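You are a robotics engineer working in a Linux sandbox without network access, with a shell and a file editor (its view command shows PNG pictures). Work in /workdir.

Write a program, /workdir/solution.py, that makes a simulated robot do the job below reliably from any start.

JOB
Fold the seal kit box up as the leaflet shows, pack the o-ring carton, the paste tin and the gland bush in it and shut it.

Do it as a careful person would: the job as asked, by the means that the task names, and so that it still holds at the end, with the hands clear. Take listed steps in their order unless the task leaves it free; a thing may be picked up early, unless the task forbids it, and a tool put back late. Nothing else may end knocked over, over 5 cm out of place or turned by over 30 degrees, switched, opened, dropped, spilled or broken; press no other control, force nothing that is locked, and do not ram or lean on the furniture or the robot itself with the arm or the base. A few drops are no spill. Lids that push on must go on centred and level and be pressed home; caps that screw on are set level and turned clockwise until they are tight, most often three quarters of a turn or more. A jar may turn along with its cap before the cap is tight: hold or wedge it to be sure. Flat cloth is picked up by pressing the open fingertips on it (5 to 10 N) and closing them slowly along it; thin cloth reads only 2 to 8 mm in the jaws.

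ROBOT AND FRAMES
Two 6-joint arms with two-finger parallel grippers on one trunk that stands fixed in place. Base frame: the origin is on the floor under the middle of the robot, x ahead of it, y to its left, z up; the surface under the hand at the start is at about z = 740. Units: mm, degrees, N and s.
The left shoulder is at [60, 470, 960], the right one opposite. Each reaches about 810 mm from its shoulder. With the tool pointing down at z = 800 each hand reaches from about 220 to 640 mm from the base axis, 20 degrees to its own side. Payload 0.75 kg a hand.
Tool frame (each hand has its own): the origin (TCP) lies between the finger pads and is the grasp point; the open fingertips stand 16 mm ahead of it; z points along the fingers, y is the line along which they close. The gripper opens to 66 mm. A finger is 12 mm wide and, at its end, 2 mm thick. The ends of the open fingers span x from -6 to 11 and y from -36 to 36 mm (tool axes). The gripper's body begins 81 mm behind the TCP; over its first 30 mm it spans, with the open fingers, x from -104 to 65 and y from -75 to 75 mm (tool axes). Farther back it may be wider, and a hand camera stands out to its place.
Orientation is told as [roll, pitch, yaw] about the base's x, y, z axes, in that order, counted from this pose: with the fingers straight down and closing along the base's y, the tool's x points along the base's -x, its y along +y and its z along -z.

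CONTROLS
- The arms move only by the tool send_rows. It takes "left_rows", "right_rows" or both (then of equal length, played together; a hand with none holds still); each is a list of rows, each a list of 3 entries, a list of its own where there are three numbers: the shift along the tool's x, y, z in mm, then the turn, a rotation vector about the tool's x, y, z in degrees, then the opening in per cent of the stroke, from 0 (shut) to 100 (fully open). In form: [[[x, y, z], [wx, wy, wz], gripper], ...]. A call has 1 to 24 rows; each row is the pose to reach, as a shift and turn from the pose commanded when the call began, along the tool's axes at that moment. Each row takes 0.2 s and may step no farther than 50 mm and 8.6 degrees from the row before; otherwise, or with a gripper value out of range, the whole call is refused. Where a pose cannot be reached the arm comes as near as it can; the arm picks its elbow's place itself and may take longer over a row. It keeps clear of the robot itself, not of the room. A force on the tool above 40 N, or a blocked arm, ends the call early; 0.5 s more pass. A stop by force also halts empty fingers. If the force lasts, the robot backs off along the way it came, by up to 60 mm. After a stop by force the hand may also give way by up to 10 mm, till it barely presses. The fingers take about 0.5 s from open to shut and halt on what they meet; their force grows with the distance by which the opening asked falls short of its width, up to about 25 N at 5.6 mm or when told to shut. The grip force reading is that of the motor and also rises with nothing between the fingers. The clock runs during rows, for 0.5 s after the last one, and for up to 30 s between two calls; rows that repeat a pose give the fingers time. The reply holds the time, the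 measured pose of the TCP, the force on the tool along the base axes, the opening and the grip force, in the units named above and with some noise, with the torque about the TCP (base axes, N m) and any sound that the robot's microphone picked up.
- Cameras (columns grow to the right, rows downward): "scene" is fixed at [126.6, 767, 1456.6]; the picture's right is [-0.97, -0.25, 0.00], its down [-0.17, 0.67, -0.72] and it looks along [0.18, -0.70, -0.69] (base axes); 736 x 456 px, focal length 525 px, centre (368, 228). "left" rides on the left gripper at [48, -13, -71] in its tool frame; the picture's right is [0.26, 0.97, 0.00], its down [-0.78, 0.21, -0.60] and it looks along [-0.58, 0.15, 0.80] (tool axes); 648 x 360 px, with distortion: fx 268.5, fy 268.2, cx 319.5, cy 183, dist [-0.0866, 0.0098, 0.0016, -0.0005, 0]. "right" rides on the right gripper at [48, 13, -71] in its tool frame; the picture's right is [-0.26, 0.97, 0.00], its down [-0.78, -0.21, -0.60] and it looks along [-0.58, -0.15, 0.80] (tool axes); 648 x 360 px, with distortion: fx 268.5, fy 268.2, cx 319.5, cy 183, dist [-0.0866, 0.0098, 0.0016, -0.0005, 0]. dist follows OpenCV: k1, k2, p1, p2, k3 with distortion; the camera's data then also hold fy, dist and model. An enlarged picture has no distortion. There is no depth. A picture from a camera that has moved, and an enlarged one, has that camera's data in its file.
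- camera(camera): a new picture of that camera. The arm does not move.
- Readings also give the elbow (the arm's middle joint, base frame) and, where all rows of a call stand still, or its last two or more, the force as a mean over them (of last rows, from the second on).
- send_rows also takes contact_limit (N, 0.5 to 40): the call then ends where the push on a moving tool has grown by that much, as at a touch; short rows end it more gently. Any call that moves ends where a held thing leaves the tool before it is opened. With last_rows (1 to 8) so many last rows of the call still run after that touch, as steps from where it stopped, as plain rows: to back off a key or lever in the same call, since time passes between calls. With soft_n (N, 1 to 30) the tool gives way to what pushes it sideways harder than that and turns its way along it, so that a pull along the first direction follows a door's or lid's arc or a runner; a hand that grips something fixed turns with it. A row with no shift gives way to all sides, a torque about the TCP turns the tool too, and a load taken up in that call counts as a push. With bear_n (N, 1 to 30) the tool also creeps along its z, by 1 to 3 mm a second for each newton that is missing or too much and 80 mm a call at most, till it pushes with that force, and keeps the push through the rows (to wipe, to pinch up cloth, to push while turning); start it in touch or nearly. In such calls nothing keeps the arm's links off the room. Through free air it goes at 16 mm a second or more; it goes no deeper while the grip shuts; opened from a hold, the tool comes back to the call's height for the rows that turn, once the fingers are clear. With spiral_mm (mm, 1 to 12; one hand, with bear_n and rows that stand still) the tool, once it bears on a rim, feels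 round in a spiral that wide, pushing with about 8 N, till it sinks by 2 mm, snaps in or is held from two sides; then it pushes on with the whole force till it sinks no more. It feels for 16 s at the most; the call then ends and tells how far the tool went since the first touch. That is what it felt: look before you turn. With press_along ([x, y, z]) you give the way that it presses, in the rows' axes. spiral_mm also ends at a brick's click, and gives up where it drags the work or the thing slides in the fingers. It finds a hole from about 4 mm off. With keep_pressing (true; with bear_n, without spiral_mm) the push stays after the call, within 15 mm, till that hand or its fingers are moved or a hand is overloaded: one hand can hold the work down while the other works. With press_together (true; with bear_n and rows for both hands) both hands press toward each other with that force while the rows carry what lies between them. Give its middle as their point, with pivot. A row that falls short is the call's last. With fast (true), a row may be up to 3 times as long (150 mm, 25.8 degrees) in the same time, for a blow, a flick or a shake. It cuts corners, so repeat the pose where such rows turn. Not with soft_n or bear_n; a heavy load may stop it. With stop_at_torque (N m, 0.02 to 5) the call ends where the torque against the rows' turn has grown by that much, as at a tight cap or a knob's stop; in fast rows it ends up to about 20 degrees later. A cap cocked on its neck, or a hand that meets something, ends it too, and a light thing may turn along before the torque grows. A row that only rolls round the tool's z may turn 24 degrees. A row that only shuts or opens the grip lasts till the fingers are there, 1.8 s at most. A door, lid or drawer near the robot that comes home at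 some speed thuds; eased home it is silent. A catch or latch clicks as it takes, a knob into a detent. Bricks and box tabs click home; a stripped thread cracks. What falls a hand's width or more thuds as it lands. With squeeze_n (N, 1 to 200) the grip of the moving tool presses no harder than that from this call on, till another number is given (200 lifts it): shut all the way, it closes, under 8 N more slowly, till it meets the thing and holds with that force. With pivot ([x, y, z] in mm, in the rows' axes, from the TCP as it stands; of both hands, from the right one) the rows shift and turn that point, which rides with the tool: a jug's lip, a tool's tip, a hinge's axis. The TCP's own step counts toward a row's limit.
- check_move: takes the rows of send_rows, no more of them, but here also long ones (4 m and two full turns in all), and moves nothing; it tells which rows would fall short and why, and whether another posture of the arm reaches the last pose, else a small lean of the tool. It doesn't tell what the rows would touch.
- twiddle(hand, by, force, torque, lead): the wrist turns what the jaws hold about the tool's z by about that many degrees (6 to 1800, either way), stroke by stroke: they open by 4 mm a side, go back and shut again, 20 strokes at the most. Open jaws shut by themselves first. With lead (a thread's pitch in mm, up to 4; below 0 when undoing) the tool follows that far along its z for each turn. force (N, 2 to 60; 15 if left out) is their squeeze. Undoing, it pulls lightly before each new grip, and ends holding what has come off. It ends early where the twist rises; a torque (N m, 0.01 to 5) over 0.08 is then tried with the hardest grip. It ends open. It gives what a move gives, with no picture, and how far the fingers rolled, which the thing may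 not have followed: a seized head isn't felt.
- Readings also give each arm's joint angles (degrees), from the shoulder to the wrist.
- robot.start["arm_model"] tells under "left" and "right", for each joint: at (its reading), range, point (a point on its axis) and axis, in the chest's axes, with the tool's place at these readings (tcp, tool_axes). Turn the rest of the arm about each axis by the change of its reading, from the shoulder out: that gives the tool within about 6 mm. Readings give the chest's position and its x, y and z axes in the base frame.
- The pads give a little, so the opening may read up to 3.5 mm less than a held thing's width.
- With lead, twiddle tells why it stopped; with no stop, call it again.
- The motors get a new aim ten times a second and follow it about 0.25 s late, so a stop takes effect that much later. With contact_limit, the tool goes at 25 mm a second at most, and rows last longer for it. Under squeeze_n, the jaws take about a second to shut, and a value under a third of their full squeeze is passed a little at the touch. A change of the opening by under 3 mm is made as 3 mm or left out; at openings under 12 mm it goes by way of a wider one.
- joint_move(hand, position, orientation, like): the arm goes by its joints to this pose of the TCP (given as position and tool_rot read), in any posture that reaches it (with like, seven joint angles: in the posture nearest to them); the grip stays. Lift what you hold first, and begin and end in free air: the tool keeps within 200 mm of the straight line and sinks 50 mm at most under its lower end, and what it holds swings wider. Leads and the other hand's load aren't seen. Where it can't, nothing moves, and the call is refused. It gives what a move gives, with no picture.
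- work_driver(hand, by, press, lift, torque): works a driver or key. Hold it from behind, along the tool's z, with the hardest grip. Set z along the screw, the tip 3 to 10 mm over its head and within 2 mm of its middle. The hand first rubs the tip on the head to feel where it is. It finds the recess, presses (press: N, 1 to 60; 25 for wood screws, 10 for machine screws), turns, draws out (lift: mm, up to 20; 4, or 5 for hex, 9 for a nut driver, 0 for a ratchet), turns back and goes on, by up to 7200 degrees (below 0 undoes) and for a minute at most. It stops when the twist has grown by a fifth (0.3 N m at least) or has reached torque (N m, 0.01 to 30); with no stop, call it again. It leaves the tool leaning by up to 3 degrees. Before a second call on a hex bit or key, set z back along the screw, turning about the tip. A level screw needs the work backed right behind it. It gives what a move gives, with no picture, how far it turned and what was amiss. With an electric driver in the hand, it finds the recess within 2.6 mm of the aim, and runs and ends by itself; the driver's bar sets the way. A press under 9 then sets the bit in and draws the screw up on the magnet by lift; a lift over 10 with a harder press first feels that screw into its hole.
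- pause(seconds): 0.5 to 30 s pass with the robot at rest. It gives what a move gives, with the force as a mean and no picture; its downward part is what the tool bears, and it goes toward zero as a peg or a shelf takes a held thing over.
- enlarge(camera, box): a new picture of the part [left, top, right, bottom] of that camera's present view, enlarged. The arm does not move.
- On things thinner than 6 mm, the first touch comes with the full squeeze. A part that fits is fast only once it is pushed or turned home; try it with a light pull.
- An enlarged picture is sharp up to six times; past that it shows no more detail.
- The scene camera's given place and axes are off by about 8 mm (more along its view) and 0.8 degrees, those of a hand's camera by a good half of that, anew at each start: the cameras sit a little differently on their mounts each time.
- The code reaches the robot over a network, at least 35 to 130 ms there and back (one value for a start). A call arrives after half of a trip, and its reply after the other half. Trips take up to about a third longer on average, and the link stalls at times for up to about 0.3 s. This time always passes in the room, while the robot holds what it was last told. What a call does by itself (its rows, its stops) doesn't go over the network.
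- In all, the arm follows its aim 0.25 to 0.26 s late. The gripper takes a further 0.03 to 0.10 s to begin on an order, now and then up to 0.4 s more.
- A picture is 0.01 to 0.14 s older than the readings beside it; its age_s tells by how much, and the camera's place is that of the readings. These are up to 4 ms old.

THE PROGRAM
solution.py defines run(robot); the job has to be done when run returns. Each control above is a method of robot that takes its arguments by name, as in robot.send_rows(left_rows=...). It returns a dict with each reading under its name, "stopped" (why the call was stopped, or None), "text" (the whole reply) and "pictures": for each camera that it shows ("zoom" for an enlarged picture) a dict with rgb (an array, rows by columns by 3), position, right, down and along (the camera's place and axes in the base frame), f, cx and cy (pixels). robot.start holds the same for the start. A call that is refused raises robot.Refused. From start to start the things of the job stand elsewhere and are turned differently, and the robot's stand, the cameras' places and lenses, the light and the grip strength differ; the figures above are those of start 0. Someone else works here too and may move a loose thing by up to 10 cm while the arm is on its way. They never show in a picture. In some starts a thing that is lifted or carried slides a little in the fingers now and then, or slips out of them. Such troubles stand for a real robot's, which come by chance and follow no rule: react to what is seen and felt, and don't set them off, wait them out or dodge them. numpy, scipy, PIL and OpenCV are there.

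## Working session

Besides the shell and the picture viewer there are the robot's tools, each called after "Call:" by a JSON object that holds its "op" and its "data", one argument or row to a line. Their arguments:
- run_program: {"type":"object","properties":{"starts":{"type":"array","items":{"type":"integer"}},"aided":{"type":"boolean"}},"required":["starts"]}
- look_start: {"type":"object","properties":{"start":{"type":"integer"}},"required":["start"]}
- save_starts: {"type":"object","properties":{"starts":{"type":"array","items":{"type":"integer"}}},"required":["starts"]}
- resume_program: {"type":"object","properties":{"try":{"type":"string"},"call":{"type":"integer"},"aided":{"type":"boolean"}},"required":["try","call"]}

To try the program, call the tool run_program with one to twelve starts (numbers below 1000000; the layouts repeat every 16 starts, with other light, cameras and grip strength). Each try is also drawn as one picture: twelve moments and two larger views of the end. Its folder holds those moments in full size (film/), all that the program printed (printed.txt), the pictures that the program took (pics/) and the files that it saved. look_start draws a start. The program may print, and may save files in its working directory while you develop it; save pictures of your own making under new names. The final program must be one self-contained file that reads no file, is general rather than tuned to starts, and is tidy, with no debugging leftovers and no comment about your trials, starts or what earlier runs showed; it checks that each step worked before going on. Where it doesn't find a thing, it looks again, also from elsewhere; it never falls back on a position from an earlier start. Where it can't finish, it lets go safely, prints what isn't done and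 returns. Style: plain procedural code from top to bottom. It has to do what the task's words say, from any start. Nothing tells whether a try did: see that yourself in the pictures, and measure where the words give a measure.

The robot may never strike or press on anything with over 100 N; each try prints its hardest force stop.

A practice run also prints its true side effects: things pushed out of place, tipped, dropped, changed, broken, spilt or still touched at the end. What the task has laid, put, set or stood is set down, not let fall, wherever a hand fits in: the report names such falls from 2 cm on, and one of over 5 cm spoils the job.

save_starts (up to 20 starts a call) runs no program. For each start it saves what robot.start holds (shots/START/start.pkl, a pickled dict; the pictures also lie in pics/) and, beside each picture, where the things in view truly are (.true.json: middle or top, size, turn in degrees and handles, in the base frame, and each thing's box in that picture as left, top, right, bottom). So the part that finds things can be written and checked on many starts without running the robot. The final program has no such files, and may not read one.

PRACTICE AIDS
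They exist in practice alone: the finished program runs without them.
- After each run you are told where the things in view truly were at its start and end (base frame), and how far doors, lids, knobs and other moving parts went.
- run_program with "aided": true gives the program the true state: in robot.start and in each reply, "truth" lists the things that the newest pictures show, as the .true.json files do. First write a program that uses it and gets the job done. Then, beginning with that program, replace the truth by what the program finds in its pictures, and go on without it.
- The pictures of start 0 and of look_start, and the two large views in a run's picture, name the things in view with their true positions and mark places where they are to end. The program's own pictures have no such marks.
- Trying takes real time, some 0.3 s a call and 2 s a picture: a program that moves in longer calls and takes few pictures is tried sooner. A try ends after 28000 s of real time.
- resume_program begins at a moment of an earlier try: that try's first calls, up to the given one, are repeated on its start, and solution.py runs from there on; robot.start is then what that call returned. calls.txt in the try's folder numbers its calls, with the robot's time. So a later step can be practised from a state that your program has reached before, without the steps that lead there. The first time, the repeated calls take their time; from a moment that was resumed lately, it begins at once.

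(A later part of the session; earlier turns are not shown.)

```bash
cd /workdir && cat dev/a_base.py dev/b_room.py dev/c_box.py
```

```text
import re
from itertools import islice, product

import numpy as np
import cv2
from scipy.spatial.transform import Rotation

HANDS = ("left", "right")
SIDE = {"left": -1.0, "right": 1.0}
OTHER = {"left": "right", "right": "left"}
TABLE = 740.0
UP = np.array([0, 0, 1.0])
R0 = np.diag([-1.0, 1.0, -1.0])
S = {}          # all that the program knows at the moment


class Failed(Exception):
    """A step could not be done."""


# ---------------------------------------------------------------- geometry

def unit(v):
    v = np.asarray(v, float)
    return v / np.linalg.norm(v)


def sin(a):
    return np.sin(np.radians(a))


def cos(a):
    return np.cos(np.radians(a))


def rx(a):
    return np.array([[1, 0, 0], [0, cos(a), -sin(a)], [0, sin(a), cos(a)]])


def ry(a):
    return np.array([[cos(a), 0, sin(a)], [0, 1, 0], [-sin(a), 0, cos(a)]])


def rz(a):
    return np.array([[cos(a), -sin(a), 0], [sin(a), cos(a), 0], [0, 0, 1]])


def rv(v):
    """Rotation matrix of a rotation vector in degrees."""
    return cv2.Rodrigues(np.radians(np.asarray(v, float)))[0]


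def vr(R):
    return Rotation.from_matrix(R).as_rotvec(degrees=True)


def pose(p, R=np.eye(3)):
    T = np.eye(4)
    T[:3, :3], T[:3, 3] = R, p
    return T


def inv(T):
    return pose(-T[:3, :3].T @ T[:3, 3], T[:3, :3].T)


def tf(T, P):
    return np.asarray(P, float) @ T[:3, :3].T + T[:3, 3]


def delta(x):
    return pose(x[:3], rv(x[3:6]))


def yaw_of(T):
    return np.degrees(np.arctan2(T[1, 0], T[0, 0]))


def blend(A, B, s):
    return pose(A[:3, 3] * (1 - s) + B[:3, 3] * s, A[:3, :3] @ rv(vr(A[:3, :3].T @ B[:3, :3]) * s))


def apart(A, B):
    """Distance and angle between two poses."""
    c = (np.trace(A[:3, :3].T @ B[:3, :3]) - 1) / 2
    return np.linalg.norm(A[:3, 3] - B[:3, 3]), np.degrees(np.arccos(np.clip(c, -1, 1)))


def lean(bearing, tilt, roll=0.0):
    """Tool whose wrist leans toward the bearing; at roll 0 the hand camera is on the under side."""
    return rz(bearing) @ ry(tilt) @ rz(180 + roll) @ R0


# ---------------------------------------------------------------- the arms

TOOL = np.array([[0, 0, 1.0], [0, 1, 0], [-1, 0, 0]])
UPPER, FORE, HAND = np.hypot(60, 300), 300.0, 199.8
LIMITS = np.array([[-175, 175], [-104, 70], [2, 178], [-169, 169], [-105, 126], [-169, 169.0]])
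FRICTION = np.array([0.24, 0.62, 0.5, 0.2, 0.15, 0.25])     # degrees by which a joint trails its aim
SOFTNESS = np.array([0.78, 0.24, 0.255, 1.11, 0.715, 1.1])      # degrees by which it gives to 1 N m
NONE = np.zeros(3)


def chain(h, q):
    """Tool pose, and a point and the axis of every joint."""
    s = SIDE[h]
    shoulder = np.array([60, -470 * s, 960.0])
    R1 = rz(s * q[0])
    elbow = shoulder + R1 @ ry(q[1]) @ [60, 0, 300]
    R3 = R1 @ ry(q[1] + q[2] - 90)
    wrist = elbow + R3[:, 0] * FORE
    R4 = R3 @ rx(s * q[3])
    R6 = R4 @ ry(q[4]) @ rx(s * q[5])
    points = np.array([shoulder, shoulder, elbow, wrist, wrist, wrist])
    axes = np.array([[0, 0, s], R1[:, 1], R1[:, 1], s * R3[:, 0], R4[:, 1], s * R6[:, 0]])
    base = S[h]["base"]
    return base @ pose(wrist + R6[:, 0] * HAND, R6 @ TOOL), tf(base, points), axes @ base[:3, :3].T


def fk(h, q):
    return chain(h, q)[0]


def ik(h, T, near=None):
    """Joint angles for a tool pose, with the wrist nearest to a given posture; None if out of reach."""
    s, T = SIDE[h], inv(S[h]["base"]) @ T
    d = T[:3, 3] - T[:3, 2] * HAND - [60, -470 * s, 960]
    L = np.linalg.norm(d)
    if not 100 < L < UPPER + FORE - 0.05:
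        return None
    q0 = s * np.degrees(np.arctan2(d[1], d[0]))
    up = np.degrees(np.arctan2(np.hypot(d[0], d[1]), d[2]) - np.arccos((UPPER**2 + L * L - FORE**2) / (2 * UPPER * L)))
    q1 = up - np.degrees(np.arctan2(60, 300))
    q2 = up + 180 - np.degrees(np.arccos((UPPER**2 + FORE**2 - L * L) / (2 * UPPER * FORE))) - q1
    M = (rz(s * q0) @ ry(q1 + q2 - 90)).T @ T[:3, :3] @ TOOL.T
    a, b, c = np.degrees([np.arctan2(M[1, 0], -M[2, 0]), np.arccos(np.clip(M[0, 0], -1, 1)), np.arctan2(M[0, 1], M[0, 2])])
    both = (np.array([[q0, q1, q2, s * a, b, s * c], [q0, q1, q2, s * a + 180, -b, s * c + 180]]) + 180) % 360 - 180
    if near is None:
        return both[0]
    return both[np.abs(both - near)[:, 3:5].sum(1).argmin()]


def sag(h, q):
    """Degrees by which each joint gives under the arm's own weight."""
    T, points, axes = chain(h, q)
    torque = np.zeros(6)
    for last, at, kg in ((1, points[1] + 0.65 * (points[2] - points[1]), 0.8),
                         (2, points[2] + 0.55 * (points[3] - points[2]), 0.75),
                         (5, tf(T, [-8, 0, -125]), 0.75)):
        r = at - points[:last + 1]
        torque[:last + 1] += 0.0062 * kg * (r[:, 0] * axes[:last + 1, 1] - r[:, 1] * axes[:last + 1, 0])
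    return torque * SOFTNESS


def strain(h, q, push):
    """Degrees by which each joint has to be sent past its place for the fingertips to push with a force (and torque)."""
    T, points, axes = chain(h, q)
    torque = np.cross(tf(T, [4, 0, 16]) - points, push[:3]) / 1000 + (push[3:] if len(push) > 3 else 0)
    return (torque * axes).sum(1) * SOFTNESS


def read_pose(h, reply):
    return pose(reply[h + "_position"], Rotation.from_euler("xyz", reply[h + "_tool_rot"], degrees=True).as_matrix() @ R0)


def take_readings(reply):
    for h in HANDS:
        rough = np.delete(np.array(reply[h + "_joint angles"], float), 2)
        q = ik(h, S[h]["base"] @ read_pose(h, reply), rough)
        S[h]["q"] = rough if q is None else q
        S[h]["width"] = reply[h + "_width"]
        S[h]["force"] = np.array(reply[h + "_contact_force"], float)
    S["clicks"] += sum(line.count("click") for line in reply["text"].split("\n") if line.startswith("heard"))


def here(h):
    """Where the tool truly is."""
    return fk(h, S[h]["q"] + S[h]["offset"])


def aimed(h):
    """Where the tool was last sent."""
    return fk(h, S[h]["aim"])


def begin(robot):
    S.update(robot=robot, box=pose([360, 130, TABLE]), angles=dict.fromkeys(PANELS, 0.0), items={}, picks={},
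             fixtures=UNSEEN_FIXTURES, spare=0, clicks=0, clearness=0.75)
    for h in HANDS:
        picture = robot.start["pictures"][h]
        lens = dict({k: picture[k] for k in ("f", "fy", "cx", "cy", "dist")}, size=picture["rgb"].shape[1::-1])
        S[h] = {"offset": np.zeros(6), "mount": np.zeros(6), "base": np.eye(4), "lens": lens,
                "seat": inv(read_pose(h, robot.start)) @ given_pose(picture)}
    take_readings(robot.start)
    for h in HANDS:
        rebase(h)
        S[h]["grip"] = min(100.0, S[h]["width"] / 0.66)


def rebase(h):
    """Work out the pose that the motors were told from the pose where the free arm has come to rest."""
    arm = S[h]
    arm.update(told=fk(h, arm["q"] - sag(h, arm["q"])), aim=arm["q"] + arm["offset"], drag=np.zeros(6), past=np.zeros(6),
               push=NONE, trim=NONE, unsure=False)


def follow(targets, resume, **options):
    """Send the motors through poses and openings. A stop makes the robot forget what it was told."""
    steps = {h: [(S[h]["told"], None)] for h in targets}
    for i in range(max(map(len, targets.values()))):
        now = {h: t[min(i, len(t) - 1)] for h, t in targets.items()}
        parts = int((np.array([apart(steps[h][-1][0], now[h][0]) for h in now]) / [45, 8.4]).max()) + 1
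        for h, (T, grip) in now.items():
            steps[h] += [(blend(steps[h][-1][0], T, (k + 1) / parts), grip) for k in range(parts)]
    for first in range(0, len(steps[h]) - 1, 24):
        rows = {}
        for h in steps:
            start = inv(steps[h][first][0])
            moves = [(start @ T, grip) for T, grip in steps[h][first + 1:first + 25]]
            rows[h + "_rows"] = [[T[:3, 3].tolist(), vr(T[:3, :3]).tolist(), min(float(grip), 100.0)] for T, grip in moves]
            S[h]["told"] = steps[h][first + len(moves)][0]
        reply = S["robot"].send_rows(**rows, **options)
        take_readings(reply)
        if reply["stopped"]:
            note("stopped:", reply["stopped"])
            row = re.search(r"row (\d+)", reply["stopped"])
            rest = {h: steps[h][first + int(row[1]):] if row and h in steps else [(S[h]["told"], S[h]["grip"])] for h in HANDS}
            again = resume > 0 and row and "left the tool" in reply["stopped"]
            for h in HANDS:
                arm, touching = S[h], np.any(S[h]["push"])
                if not again:
                    rebase(h)
                arm.update(told=fk(h, arm["q"] - (0.3 if touching else 1) * sag(h, arm["q"])), unsure=True)
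            return bool(again) and follow(rest, resume - 1, **options)
    return True


def play(paths, resume=3, **options):
    """Run rows, given for each hand as (true joint angles, opening, push); sag and friction are made up for."""
    targets = {h: [] for h in paths}
    for h, path in paths.items():
        arm = S[h]
        for q, grip, push in path:
            past = strain(h, q, push)
            arm["drag"] = np.clip(arm["drag"] + (q + past - arm["aim"] - arm["past"]) / (0.3 * FRICTION), -1, 1)
            arm.update(aim=q, grip=grip, push=push, past=past)
            targets[h].append((pose(arm["trim"]) @ fk(h, q + past - arm["offset"] - sag(h, q) + FRICTION * arm["drag"]), grip))
    return follow(targets, resume, **options)


def through(h, poses, grip=None, step=12.0, start=None, push=NONE):
    """Rows along straight lines through the poses."""
    grip = S[h]["grip"] if grip is None else grip
    q = S[h]["aim"] if start is None else start
    A, rows = fk(h, q), []
    for B in poses:
        far, turn = apart(A, B)
        n = int(max(1, np.ceil(far / step), np.ceil(turn / 5.5)))
        for i in range(n):
            q = ik(h, blend(A, B, (i + 1) / n), q)
            if q is None:
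                raise Failed(f"the {h} hand cannot reach where it has to go")
            rows.append((q, grip, np.asarray(push, float)))
        A = B
    return rows


def swing(h, postures, grip=None):
    """Rows along straight lines in joint space through the postures."""
    grip = S[h]["grip"] if grip is None else grip
    a, rows = S[h]["aim"], []
    for b in postures:
        Ts = [fk(h, a + (b - a) * s) for s in np.linspace(0, 1, 13)]
        most = max(max(far / 32, turn / 6.3) for far, turn in map(apart, Ts, Ts[1:]))
        n = int(max(1, np.ceil(12 * most)))
        rows += [(a + (b - a) * (i + 1) / n, grip, NONE) for i in range(n)]
        a = b
    return rows


def catch_up(h):
    """After a stop, or a row that the robot has cut short, work out anew what the free arm was told, and bring it to its aim."""
    arm, target = S[h], S[h]["aim"]
    far, turn = apart(here(h), aimed(h))
    if arm["unsure"] or far > 9 or turn > 3.5:
        note("catch up", h, arm["unsure"], round(far, 1), round(turn, 1))
        arm.update(told=fk(h, arm["q"] - sag(h, arm["q"]) + FRICTION * arm["drag"]), aim=arm["q"] + arm["offset"], trim=NONE, unsure=False)
        play({h: swing(h, [target]) + [(target, arm["grip"], NONE)] * 2})


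def settle(h):
    """Make up, till the next move through free air, for what the free hand has come to rest off its aim."""
    catch_up(h)
    arm, target = S[h], S[h]["aim"]
    for within in (2.0, 3.0, 3.0):
        miss = here(h)[:3, 3] - fk(h, target)[:3, 3]
        if np.linalg.norm(miss) < within:
            return
        arm.update(trim=arm["trim"] - 0.85 * miss, aim=(target + arm["q"] + arm["offset"]) / 2)
        play({h: [(target, arm["grip"], NONE)] * 3})


# ---------------------------------------------------------------- keeping clear

def block(lo, hi, T=np.eye(4), spacing=30.0):
    """A cuboid: the inverse of its pose, its half sizes and points along its edges."""
    lo, hi = np.minimum(lo, hi).astype(float), np.maximum(lo, hi).astype(float)
    ticks = [np.linspace(a, b, int(np.ceil((b - a) / spacing)) + 1) for a, b in zip(lo, hi)]
    grid = np.stack(np.meshgrid(*ticks), -1).reshape(-1, 3)
    edge = ((grid == lo) | (grid == hi)).sum(1) >= 2
    return inv(T @ pose((lo + hi) / 2))[None], (hi - lo)[None] / 2, tf(T, grid[edge])


def join(*shapes):
    return tuple(np.concatenate(part) for part in zip(*shapes))


def moved(T, shape):
    return shape[0] @ inv(T), shape[1], tf(T, shape[2])


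def distance(points, shape):
    """Least distance of the points from the shape; below zero if one lies inside."""
    d = np.abs(points @ shape[0][:, :3, :3].transpose(0, 2, 1) + shape[0][:, None, :3, 3]) - shape[1][:, None]
    deepest = np.maximum(np.maximum(d[..., 0], d[..., 1]), d[..., 2]).min()
    d = np.maximum(d, 0)
    return deepest if deepest < 0 else np.sqrt(np.einsum("ijk,ijk->ij", d, d).min())


def gap(a, b):
    return min(distance(a[2], b), distance(b[2], a))


PALM = join(block([-20, -77, -100], [28, 77, -73]), block([-33, -33, -135], [33, 33, -100]),
            block([-107, -27, -141], [-33, 27, -103]), block([28, -25, -92], [70, 25, -70]),
            block([-42, -42, -240], [42, 42, -135], spacing=55))
FINGER = join(block([-24, 0, -73], [32, 27, -40]), block([-13, 0, -40], [22, 20, -15]),
              block([-5, 0, -15], [14, 11, 3]), block([-1, 0, 3], [10, 5, 16]))
FOREARM = block([30, -38, -38], [300, 38, 38], spacing=45)
PLATFORM = block([-300, -700, 700], [170, 700, 833], spacing=2000)
UNSEEN_FIXTURES = [(block([0, -300, 0], [300, 600, 330], pose([450, 0, TABLE], ry(20)), 2000), 25),
                   (block([330, -700, TABLE], [650, -180, 900], spacing=2000), 25),
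                   (block([0, -700, 700], [900, 700, 780], spacing=2000), 25)]


def fingers(width):
    return moved(pose([0, width / 2, 0]), FINGER), moved(pose([9, -width / 2, 0], rz(180)), FINGER)


def hand_shape(width):
    return join(PALM, *fingers(width))


def arm_shape(h, q, hand):
    T, points, axes = chain(h, q)
    along = unit(points[3] - points[2])
    forearm = pose(points[2], np.column_stack([along, axes[2], np.cross(along, axes[2])]))
    return join(moved(T, hand), moved(forearm, FOREARM))


def other_arm(h):
    o = OTHER[h]
    return arm_shape(o, S[o]["aim"], hand_shape(S[o]["width"]))


def joint_room(h, q):
    """Degrees left to the nearest end of a joint, to a straight wrist or to a straight elbow."""
    q = q - S[h]["offset"]
    return min((q - LIMITS[:, 0]).min(), (LIMITS[:, 1] - q).min(), q[4] - 10, q[2] - 18)


def room(h, q, hand, things=(), spare=0):
    """Millimetres by which an arm keeps clear of the robot, the furniture and other things, beyond a margin."""
    arm = arm_shape(h, q, hand)
    as_read = tf(fk(h, q - S[h]["offset"]), hand[2])
    least = min(distance(as_read, PLATFORM) - 8, distance(arm[2], PLATFORM) - 5, *(gap(arm, s) - m for s, m in S["fixtures"]))
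    return min(least - spare, arm[2][:len(PALM[2]), 2].min() - TABLE - 10, *(gap(arm, s) - m for s, m in things))


def postures(h, poses, width, things=(), spare=None):
    """Joint angles for a run of poses; None if one is out of reach or not clear."""
    qs, spare = [ik(h, T) for T in poses], S["spare"] if spare is None else spare
    if any(q is None or joint_room(h, q) < 3 + spare for q in qs) or any(np.abs(a - b).max() > 120 for a, b in zip(qs, qs[1:])):
        return None
    hand = hand_shape(width)
    return qs if all(room(h, q, hand, things, spare) >= 0 for q in qs) else None


def route(h, goal, hand, things):
    """Postures by which the arm gets to the goal without touching anything."""
    start = S[h]["aim"]
    ends = [min(0.0, room(h, q, hand, things)) - 1.5 for q in (start, goal)]

    def free(a, b):
        n = int(np.abs((b - a) * [8, 8, 7, 3, 4, 2]).max() / 14) + 2
        least = min(ends[0] if a is start else 0, ends[1] if b is goal else 0)
        order = sorted(np.arange(1, n) / n, key=lambda s: (s * 4) % 1)
        return all(room(h, a + (b - a) * s, hand, things) >= least for s in order)

    def ways_out(q):
        T = fk(h, q)
        toward = unit(np.r_[[60, -470 * SIDE[h]] - T[:2, 3], 0])
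        shifts = [d * v for d in (35, 70, 120, 180) for v in ([0, 0, 1.0], -T[:3, 2], [0, 0, 1] + 0.6 * toward) @ np.eye(3)]
        found = [ik(h, pose(shift) @ T) for shift in shifts]
        return [w for w in found if w is not None and joint_room(h, w) > 2 and room(h, w, hand, things) >= 0]

    if free(start, goal):
        return [goal]
    outs = [start] + [w for w in ways_out(start) if free(start, w)]
    ins = [goal] + [w for w in ways_out(goal) if free(w, goal)]
    for _, a, b in sorted(((i + j, a, b) for i, a in enumerate(outs) for j, b in enumerate(ins)), key=lambda t: t[0])[1:]:
        if free(a, b):
            return [w for w in (a, b) if w is not start and w is not goal] + [goal]
    rng = np.random.default_rng(0)
    for _ in range(150):
        a, b = outs[rng.integers(len(outs))], ins[rng.integers(len(ins))]
        via = (a + b) / 2 + [0, -15, -15, 0, 0, 0] + rng.normal(0, [15, 15, 20, 20, 20, 30])
        if joint_room(h, via) > 2 and room(h, via, hand, things) >= 0 and free(a, via) and free(via, b):
            return [w for w in (a, via, b) if w is not start and w is not goal] + [goal]
    raise Failed(f"the {h} hand finds no free way")


def go(h, goal, grip=None, things=None):
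    """Move an arm through free air to a posture."""
    grip = S[h]["grip"] if grip is None else grip
    things = surroundings(h) if things is None else things
    way = route(h, goal, hand_shape(max(S[h]["width"], grip * 0.66)), things)
    S[h]["trim"] = NONE
    if not play({h: swing(h, way, grip) + [(goal, grip, NONE)] * 2}):
        raise Failed(f"the {h} hand met something on its way")
    catch_up(h)


# ---------------------------------------------------------------- the box
# Its frame: the middle of the floor's under side; x (u) away from the robot, y (v) toward the lid.

def both_halves(half):
    return half + [(-u, v) for u, v in half[::-1]]


def make_panels():
    """For each panel: the panel that it hangs on, a point and the axis of its crease, and its outline."""
    panels = {"floor": (None, (0, 0), (1, 0), both_halves([(86.5, -81.5), (86.5, 81.6)])),
              "front": ("floor", (0, -81.5), (-1, 0), both_halves([(88.4, -132.5), (88.4, -85), (86.5, -81.5)])),
              "top": ("front", (0, -132.5), (-1, 0), both_halves([(83.8, -139.4), (84, -132.5)])),
              "inner": ("top", (0, -139.4), (-1, 0), both_halves([(29.5, -190.6), (33, -193.7), (63, -193.7), (66, -190.6), (80.2, -190.6), (83.8, -139.4)])),
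              "back": ("floor", (0, 81.6), (1, 0), both_halves([(86.3, 81.6), (86.3, 132.4)])),
              "lid": ("back", (0, 132.4), (1, 0), both_halves([(82.3, 132.4), (82.3, 286)])),
              "flap": ("lid", (0, 286), (1, 0), both_halves([(76.9, 286), (65.4, 328.8)]))}
    for name, s in (("far", 1), ("near", -1)):
        for key, parent, point, axis, outline in (
                (name, "floor", (86.5 * s, 0), (0, -s), [(86.5, -79.5), (137.5, -79.5), (137.5, 79.5), (86.5, 79.5)]),
                (name + " front ear", name, (0, -78.3), (-1, 0), [(89.7, -140), (125.2, -140), (135.6, -119.5), (135.6, -78.3), (89.7, -78.3)]),
                (name + " back ear", name, (0, 78.3), (1, 0), [(89.7, 78.3), (135.5, 78.3), (135.5, 116.5), (125.2, 136.6), (89.7, 136.6)]),
                (name + " wing", "lid", (81.6 * s, 0), (0, -s),
                 [(81.6, 139.4), (91, 141), (98.6, 146.2), (107, 155), (115, 168), (124.6, 186.4), (124.6, 262.2), (81.6, 280)])):
            panels[key] = (parent, point, axis, [(s * u, v) for u, v in outline[::s]])
    return panels


PANELS = make_panels()
STRIP = ("front", "top", "inner")
FRONT_EARS = ("far front ear", "near front ear")
LOCKED = (*STRIP, *FRONT_EARS, "far", "near")       # the panels that the rolled front wall holds square
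CARD = 3.0
ITEMS = {"o-ring carton": (70, 50, 20), "paste tin": (47, 47, 19), "gland bush": (42, 42, 20)}
SLABS = {k: block([*np.min(p[3], 0), 0], [*np.max(p[3], 0), CARD]) for k, p in PANELS.items()}


def panel_poses(box, angles):
    poses = {None: box}
    for key, (parent, point, axis, _) in PANELS.items():
        R, p = rv(np.r_[axis, 0] * angles.get(key, 0.0)), np.r_[point, CARD / 2]
        poses[key] = poses[parent] @ pose(p - R @ p, R)
    return poses


def box_shape(without=(), standing=False):
    """The box as it stands now; with standing, only the panels that rise from the table."""
    poses = panel_poses(S["box"], S["angles"])
    slabs = [moved(poses[k], SLABS[k]) for k in PANELS if not k.startswith(tuple(without))]
    slabs = [s for s in slabs if not standing or s[2][:, 2].max() > TABLE + 12]
    return [join(*slabs)] if slabs else []


def rocked(box, angle):
    """Pose of the floor after it has been turned up about the back wall's crease."""
    return box @ inv(panel_poses(np.eye(4), {"back": angle})["back"])


def floor_tilt():
    return np.degrees(np.arctan2(-S["box"][2, 1], S["box"][2, 2]))


def footing():
    """Where the floor lies, or would lie if the tray were let down."""
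    return rocked(S["box"], -floor_tilt())


def is_rolled(angles):
    """Whether the front wall stands with its inner wall rolled over the ears."""
    return angles["front"] > 80 and angles["top"] + angles["inner"] > 165


def in_tray(T):
    return (np.abs(tf(inv(S["box"]), T[:3, 3])[:2]) < 80).all() and is_rolled(S["angles"])


def shift_box(box):
    """Take the box, with what lies in it, to be at another pose."""
    S["items"] = {name: box @ inv(S["box"]) @ T if in_tray(T) else T for name, T in S["items"].items()}
    S["box"] = box


def item_shape(name):
    x, y, z = np.array(ITEMS[name]) / [2, 2, 1]
    if x != y:
        return block([-x, -y, 0], [x, y, z], spacing=12)
    return join(*(block([-0.93 * x, -0.39 * y, 0], [0.93 * x, 0.39 * y, z], pose(NONE, rz(a))) for a in (0, 45, 90, 135)))


ITEM_SHAPES = {name: item_shape(name) for name in ITEMS}


def item_shapes(without=None, loose=False):
    """The things to pack; with loose, only those outside the tray."""
    shapes = [moved(T, ITEM_SHAPES[name]) for name, T in S["items"].items() if name != without and not (loose and in_tray(T))]
    return [join(*shapes)] if shapes else []


def surroundings(h):
    """All that a hand has to keep clear of on its way, with a margin for each."""
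    return [(other_arm(h), 20)] + [(s, 10) for s in box_shape() + item_shapes()]


def neighbours(without=()):
    """All that a hand has to keep clear of while it works on some panels."""
    return [(s, 2) for s in box_shape(without, True)] + [(s, 4) for s in item_shapes()]
```

```bash
cd /workdir && cat dev/e_hold.py dev/g_ears.py dev/h_front.py
```

```text
# ---------------------------------------------------------------- fingertips

TIP = np.array([4.5, 0, 17.0])
PARKED = {"left": np.array([20, -12, 100, 0, 92, 20.0]), "right": np.array([20, -12, 100, 0, 92, 20.0])}


def tip_at(point, R):
    return pose(point - R @ TIP, R)


def raised(T, by):
    return pose(UP * by) @ T


def homeward(h, point):
    """Bearing from a point to a hand's shoulder."""
    return np.degrees(np.arctan2(-470 * SIDE[h] - point[1], 60 - point[0]))


def swept(h, qs, width):
    hand = hand_shape(width)
    return [(arm_shape(h, q, hand), 12) for q in qs]


def plan_holder(h, spots, things):
    """Postures above and on the card, for holding it down on the table with both fingertips."""
    things = [(s, 3) for s in box_shape(standing=True) + item_shapes()] + things
    for tilt in (20, 30, 38):
        for spot in spots:
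            point = tf(S["box"], [*spot, CARD + 1.3 + 5 * sin(tilt)])
            for swing in (0, 25, -25, 50, -50):
                for roll in (0, 180):
                    T = tip_at(point, lean(homeward(h, point) + swing, tilt, roll))
                    qs = postures(h, [T, T @ pose([0, 0, -35])], 40, things)
                    if qs:
                        return qs[::-1]
    return None


def hold_down(h, qs, force=22.0):
    go(h, qs[0], 40 / 0.66)
    settle(h)
    rows = through(h, [fk(h, qs[1])], step=8)
    play({h: rows + [(qs[1], S[h]["grip"], -UP * f) for f in np.linspace(3, force, 4)]})


def lift_off(h):
    T = aimed(h)
    play({h: [(S[h]["aim"], S[h]["grip"], S[h]["push"] * k) for k in (0.6, 0.2)] + through(h, [T @ pose([0, 0, -35])])})


def park(h):
    """Take a hand out of the other one's way."""
    if np.abs(S[h]["aim"] - PARKED[h]).max() > 1:
        go(h, PARKED[h])


# ---------------------------------------------------------------- folding a panel that stands free, with the box held

FLOOR_SPOTS = [(0, 30), (0, -30), (-30, 40), (30, 40), (-30, -40), (0, 60), (0, -55), (0, -110), (0, -165), (-35, -170), (35, -170), (0, 110), (0, 170)]


def panel_grip(point, bearing, side):
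    """Tool pose in a panel's frame with the fingertips at a point of it, pointing along a bearing in its plane."""
    z = np.array([cos(bearing), sin(bearing), 0])
    return tip_at(np.r_[point, CARD / 2], np.column_stack([np.cross(UP * side, z), UP * side, z]))


def grip_poses(key, grip, angles):
    return [panel_poses(S["box"], {**S["angles"], key: a})[key] @ grip for a in angles]


def plan_turn(key, peak, grips, holders):
    start = max(S["angles"][key], -20)
    things = [(s, 0) for s in box_shape((key,), True) + item_shapes()]
    for grip in grips:
        for h in HANDS:
            poses = grip_poses(key, grip, np.linspace(start, peak, 7))
            ends = [T @ pose([0, 0, d]) for T in grip_poses(key, grip, (start, peak * KEEPS)) for d in (-40, 0)]
            qs = postures(h, poses, 3, things)
            wide = qs and postures(h, ends, 24, things)
            holder = wide and holders(OTHER[h], swept(h, qs + wide, 24))
            if holder:
                return h, grip, holder
    return None


def turn_panel(h, key, grip, peak):
    """Take a panel by its faces, turn it far past its place, keep it there till the crease sets, and ease it back."""
    start = max(S["angles"][key], -20)
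    T = grip_poses(key, grip, [start])[0]
    go(h, ik(h, T @ pose([0, 0, -40])), (24 + 1.3 * (start - S["angles"][key])) / 0.66)
    play({h: through(h, [T @ pose([0, 0, -22])], step=8)})
    settle(h)
    play({h: through(h, [T], step=7) + [(ik(h, T), 0, NONE)] * 4}, squeeze_n=200)
    note(key, h, "pinched", S[h]["width"], tr())
    if 0.8 < S[h]["width"] < 7 and play({h: through(h, grip_poses(key, grip, np.linspace(start, peak, 24)[1:]), step=30)}):
        take_readings(S["robot"].pause(seconds=20))
        note("held", S[h]["width"], tr())
        play({h: through(h, grip_poses(key, grip, np.linspace(peak, peak * KEEPS, 10)[1:]), step=30)})
        S["angles"][key] = KEEPS * peak
    let_go(h, 24)


def fold_ear(key, peak):
    out, along = (1 if "far" in key else -1), (1 if "back" in key else -1)
    grips = [panel_grip((out * 123.5, along * 113), 90 + out * 90 + lean_by, side) for lean_by in (0, 15, -15) for side in (1, -1)]
    h, grip, holder = with_room(lambda: plan_turn(key, peak, grips, lambda o, things: plan_holder(o, FLOOR_SPOTS, things)))
    park(h)
    hold_down(OTHER[h], holder)
    turn_panel(h, key, grip, peak)
    lift_off(OTHER[h])


# ---------------------------------------------------------------- the front wall

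INSIDE_SPOTS = [(0, 20), (-30, 30), (30, 30), (0, 45), (-30, 50)]
# Ways of pressing on top of the double wall, as place, tilt and cant: alone, and beside the hand that holds it.
RIDGE_MIDDLE = [(0, tilt, 0) for tilt in (0, 12, -12, 22, -22)]
RIDGE_ENDS = [(-s * 68, s * tilt, cant) for cant in (0, -14) for tilt in (30, 40, 50) for s in (1, -1)]


def strip_angles():
    return np.array([S["angles"][k] for k in STRIP])


def on_strip(angles, u, radius, out=0.0):
    """In the box's frame: a point off the inner wall's outer face, at a distance from its crease."""
    return tf(panel_poses(np.eye(4), dict(zip(STRIP, angles)))["inner"], [u, -139.4 - radius, -out])


def across(point, tilt, hold, finger, width):
    """Pose astride the front wall, tilted outward, with the outer (1) or inner (-1) fingertip at a point of the box."""
    return jaw(S["box"] @ pose(NONE, rz(-90)), rz(90) @ point, -tilt, hold, finger, width)


def plan_strip(poses, width, tilts, spots, suits=lambda last: True):
    """The right hand's way of doing a run of poses, and the left hand's hold on the floor meanwhile."""
    things = [(s, 2) for s in box_shape(STRIP, True)] + [(s, 3) for s in item_shapes()]
    for cant, tilt, u, side in product((0, 14, -14, 26, -26), tilts, spots, (1, -1)):
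        qs = postures("right", poses(u, tilt, (side, cant)), width, things)
        holder = qs and suits(fk("right", qs[-1])) and plan_holder("left", INSIDE_SPOTS, swept("right", qs, width))
        if holder:
            return u, tilt, (side, cant), holder
    return None


def plan_ridge(hands, ways, things=()):
    """A hand and its postures above and on the double wall, for pressing on it with shut fingers."""
    things = [*things, *neighbours(STRIP + FRONT_EARS)]
    for (u, tilt, cant), h, side in product(ways, hands, (1, -1)):
        T = S["box"] @ tip_at([u, -77, 54 + SKIN], ry(-tilt) @ rx(cant) @ lean(0, 0, 90 * side))
        qs = postures(h, [raised(T, 25), T], 0, things)
        if qs:
            return h, qs
    return None


def plan_help(T):
    """How the left hand can press on the double wall while the right one holds it shut at a pose."""
    qs = postures("right", [T, raised(T, 60)], 27)
    return qs and plan_ridge(["left"], RIDGE_ENDS, swept("right", qs, 27))


def raise_front():
    """With a finger under its end, swing the front strip up against the sides."""
    start = strip_angles()

    def at(u, tilt, hold, share, out=0.0):
        bent = start + (np.array([93, 16, 16]) - start) * [min(1.0, share * 1.15), share, share]
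        edge, slope = on_strip(bent, u, 51.2, out), max(bent.sum(), 90 - tilt)
        under = min(20.0, (on_strip(start, u, 51.2)[2] - 4) / sin(max(start.sum(), 90 - tilt)))
        return across(edge + under * np.array([0, cos(slope), -sin(slope)]), tilt, hold, 1, 66)

    def before(*way):
        return pose(-24 * S["box"][:3, 1]) @ at(*way, 0)

    def poses(*way):
        return [raised(before(*way), 35), before(*way)] + [at(*way, s) for s in (0, 0.3, 0.6, 1)]
    *way, holder = with_room(lambda: plan_strip(poses, 66, (40, 48, 30), (0, -25, 25, -50, 50)))
    h = "right"
    hold_down("left", holder, 27)
    go(h, ik(h, raised(before(*way), 35)), 100)
    settle(h)
    play({h: through(h, [before(*way)] + [at(*way, s) for s in np.linspace(0, 1, 17)])})
    note("raised", tr())
    take_readings(S["robot"].pause(seconds=15))
    play({h: through(h, [at(*way, s) for s in np.linspace(1, 0.5, 7)] + [at(*way, 0.5, 10), at(*way, 0.5, 10) @ pose([0, 0, -35])])})
    lift_off("left")
    S["angles"]["front"] = 50.0
    look("front", (S["box"], dict(S["angles"], front=start[0])))


def astride(u, tilt, hold, stage):
    """Pose and opening of the hand as it sinks over the double wall, from stage 0 to 3."""
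    width, height, share = (np.interp(stage, range(4), k) for k in ([30, 27, 27, 26], [45, 38, 26, 15], [1, 0.8, 0.3, 0]))
    return across(np.array([u, np.interp(stage, [0, 1], [-90, -81]), height - width * sin(tilt * share)]), tilt * share, hold, 1, width), width


def start_roll(poses, width):
    """Hold the floor down and bring the right hand to the first of some poses; tell its way of doing them."""
    def plan():
        return plan_strip(lambda *way: poses(*way) + [astride(*way, s)[0] for s in range(4)], 34, (24,), (0, 20, -20), plan_help)
    *way, holder = with_room(plan)
    hold_down("left", holder, 28)
    go("right", ik("right", poses(*way)[0]), width / 0.66)
    return way


def roll_front():
    """The inner finger rolls the inner wall over the ears while the outer one backs the front wall."""
    h, start = "right", strip_angles()
    knots = np.array([start, [91, *start[1:] + 5], [91, max(45, start[1] + 10), start[2] + 14], [91, 90, start[2] + 20]])

    def over(u, tilt, hold, stage, out=0.0):
        bent = [np.interp(stage, range(4), k) for k in knots.T]
        return across(on_strip(bent, u, 12, out + np.interp(stage, [0, 0.8, 1, 2], [16, 6, 4, 2])), tilt, hold, -1, 34)

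    way = start_roll(lambda *way: [raised(over(*way, 0, 12), 45)] + [over(*way, s) for s in range(4)], 34)
    play({h: through(h, [over(*way, 0, 12)] + [over(*way, s) for s in np.linspace(0, 1, 8)], step=8)})
    finger = [4.5, -way[2][0] * 17, 16]
    S[h]["trim"] = -UP * max(0, here(h)[2, 3] - aimed(h)[2, 3] - 1)
    show(h, "over", finger)
    for stage, force in zip((1.2, 1.5, 1.8, 2.1, 2.4, 2.7, 3, 3, 3, 3), (6, 9, 11, 12, 13, 14, 16, 19, 22, 25)):
        push = S["box"][:3, :3] @ rx(np.interp(stage, [1, 2, 3], [45, 18, 5])) @ (-UP * force)
        play({h: [(ik(h, over(*way, stage)), 34 / 0.66, push)] * 2})
        show(h, f"f{force}", finger)
        if tf(inv(S["box"]) @ here(h), finger)[2] < 46:
            break
    seat(h, way, force / 2)


def roll_again():
    """With the outer finger behind its ridge, bring a front wall that has sprung half open upright, and roll it anew."""
    h, start = "right", S["angles"]["front"]

    def behind(u, tilt, hold, angle, out=0.0):
        ridge, slope = tf(panel_poses(np.eye(4), {"front": angle})["front"], [u, -133, -out]), max(angle, 50)
        return across(ridge + 14 * np.array([0, cos(slope), -sin(slope)]), 40, hold, 1, 66)

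    def before(*way):
        return pose(-18 * S["box"][:3, 1]) @ behind(*way, start)

    way = start_roll(lambda *way: [raised(before(*way), 45), before(*way), behind(*way, start), behind(*way, 93)], 66)
    play({h: through(h, [before(*way)] + [behind(*way, a) for a in np.linspace(start, 93, 9)], step=8)})
    show(h, "upright")
    for share in np.linspace(0, 1, 9)[1:]:
        width, tilt = 66 - 38 * share, 40 - 21 * share
        T = across(np.array([way[0], -80.5, 39 - 10 * share]), tilt, way[2], 1, width)
        play({h: [(ik(h, T), width / 0.66, -UP * 6 * share)] * 2})
        show(h, "again")
    seat(h, way, 5, 1)


def clamp(h, way):
    """Sink the fingers deep astride the double wall and shut them, lifting till its tabs clear the floor; tell whether it closed."""
    T, width = astride(*way, 3)
    for force in (0, 5, 10, 14, 18, 22):
        play({h: [(ik(h, T), (width - 1) / 0.66, -UP * force)] * 3})
        show(h, f"sink{force}")
        if tf(inv(S["box"]) @ here(h), TIP)[2] < 21:
            break
    for rise in (3, 7, 11, 15, 19, 23):
        play({h: [(ik(h, raised(T, rise)), 0, UP * rise / 3)] * 3}, squeeze_n=200)
        show(h, f"up{rise}")
        if S[h]["width"] < 9.5:
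            return S[h]["width"] > 5
    return False


def bear_on_ridge(h, qs):
    """Press on top of the double wall, and harder if its tabs have not clicked yet."""
    go(h, qs[0], 0)
    play({h: through(h, [raised(fk(h, qs[1]), 10)], step=6)})
    settle(h)
    for force in (0, 5, 10, 15, 20, 24, 28):
        play({h: [(qs[1], 0, -UP * force)] * 3})
        show(h, f"ridge{force}")
    for force in (30, 32, 34):
        if S["clicks"] < 2:
            take_readings(S["robot"].pause(seconds=8))
            play({h: [(qs[1], 0, -UP * force)] * 3})
            show(h, f"ridge{force}")


def seat(h, way, push, first=0):
    """Clamp the double wall, and hold it shut while the left hand presses its tabs home."""
    for stages in np.linspace(first, 3, 13)[1:].reshape(4, 3):
        play({h: [(ik(h, T), (w - 1) / 0.66, -UP * np.interp(s, [0, 1, 3], [push, 3, 0])) for s in stages for T, w in [astride(*way, s)]]})
        show(h, "down")
    astride_it = tf(inv(S["box"]) @ here(h), TIP)[2] < 42
    if astride_it and any(clamp(h, way) for _ in range(3)):
        T = pose(here(h)[:3, 3], aimed(h)[:3, :3])
        play({h: [(ik(h, T), 0, NONE)] * 5 + [(ik(h, T), 0, -UP * 6)] * 3}, squeeze_n=10)
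        show(h, "seat")
        S["angles"].update(dict.fromkeys(STRIP, 89.7))
        plan = plan_help(astride(*way, 3)[0])
        if plan:
            lift_off("left")
            bear_on_ridge(*plan)
    let_go(h, 27, 60)
    take_readings(S["robot"].pause(seconds=15))
    show("left", "held")
    lift_off("left")
    look_at_roll()


def look_at_roll():
    """See whether the double wall stands or has sprung open."""
    sprung = [(S["box"], dict(S["angles"], front=55.0, top=top, inner=30.0)) for top in (5.0, 45.0)]
    S["angles"].update(dict.fromkeys(LOCKED, 89.7))
    look("inner", *sprung)
    if is_rolled(S["angles"]):
        S["angles"].update(dict.fromkeys(LOCKED, 89.7))
    else:
        S["clicks"] = 0


def press_ridge():
    """Press once more on a double wall that stands, but has not clicked."""
    h, qs = with_room(lambda: plan_ridge(HANDS[::-1], RIDGE_MIDDLE))
    park(OTHER[h])
    bear_on_ridge(h, qs)
    take_readings(S["robot"].pause(seconds=15))
    lift_off(h)
    look_at_roll()
```

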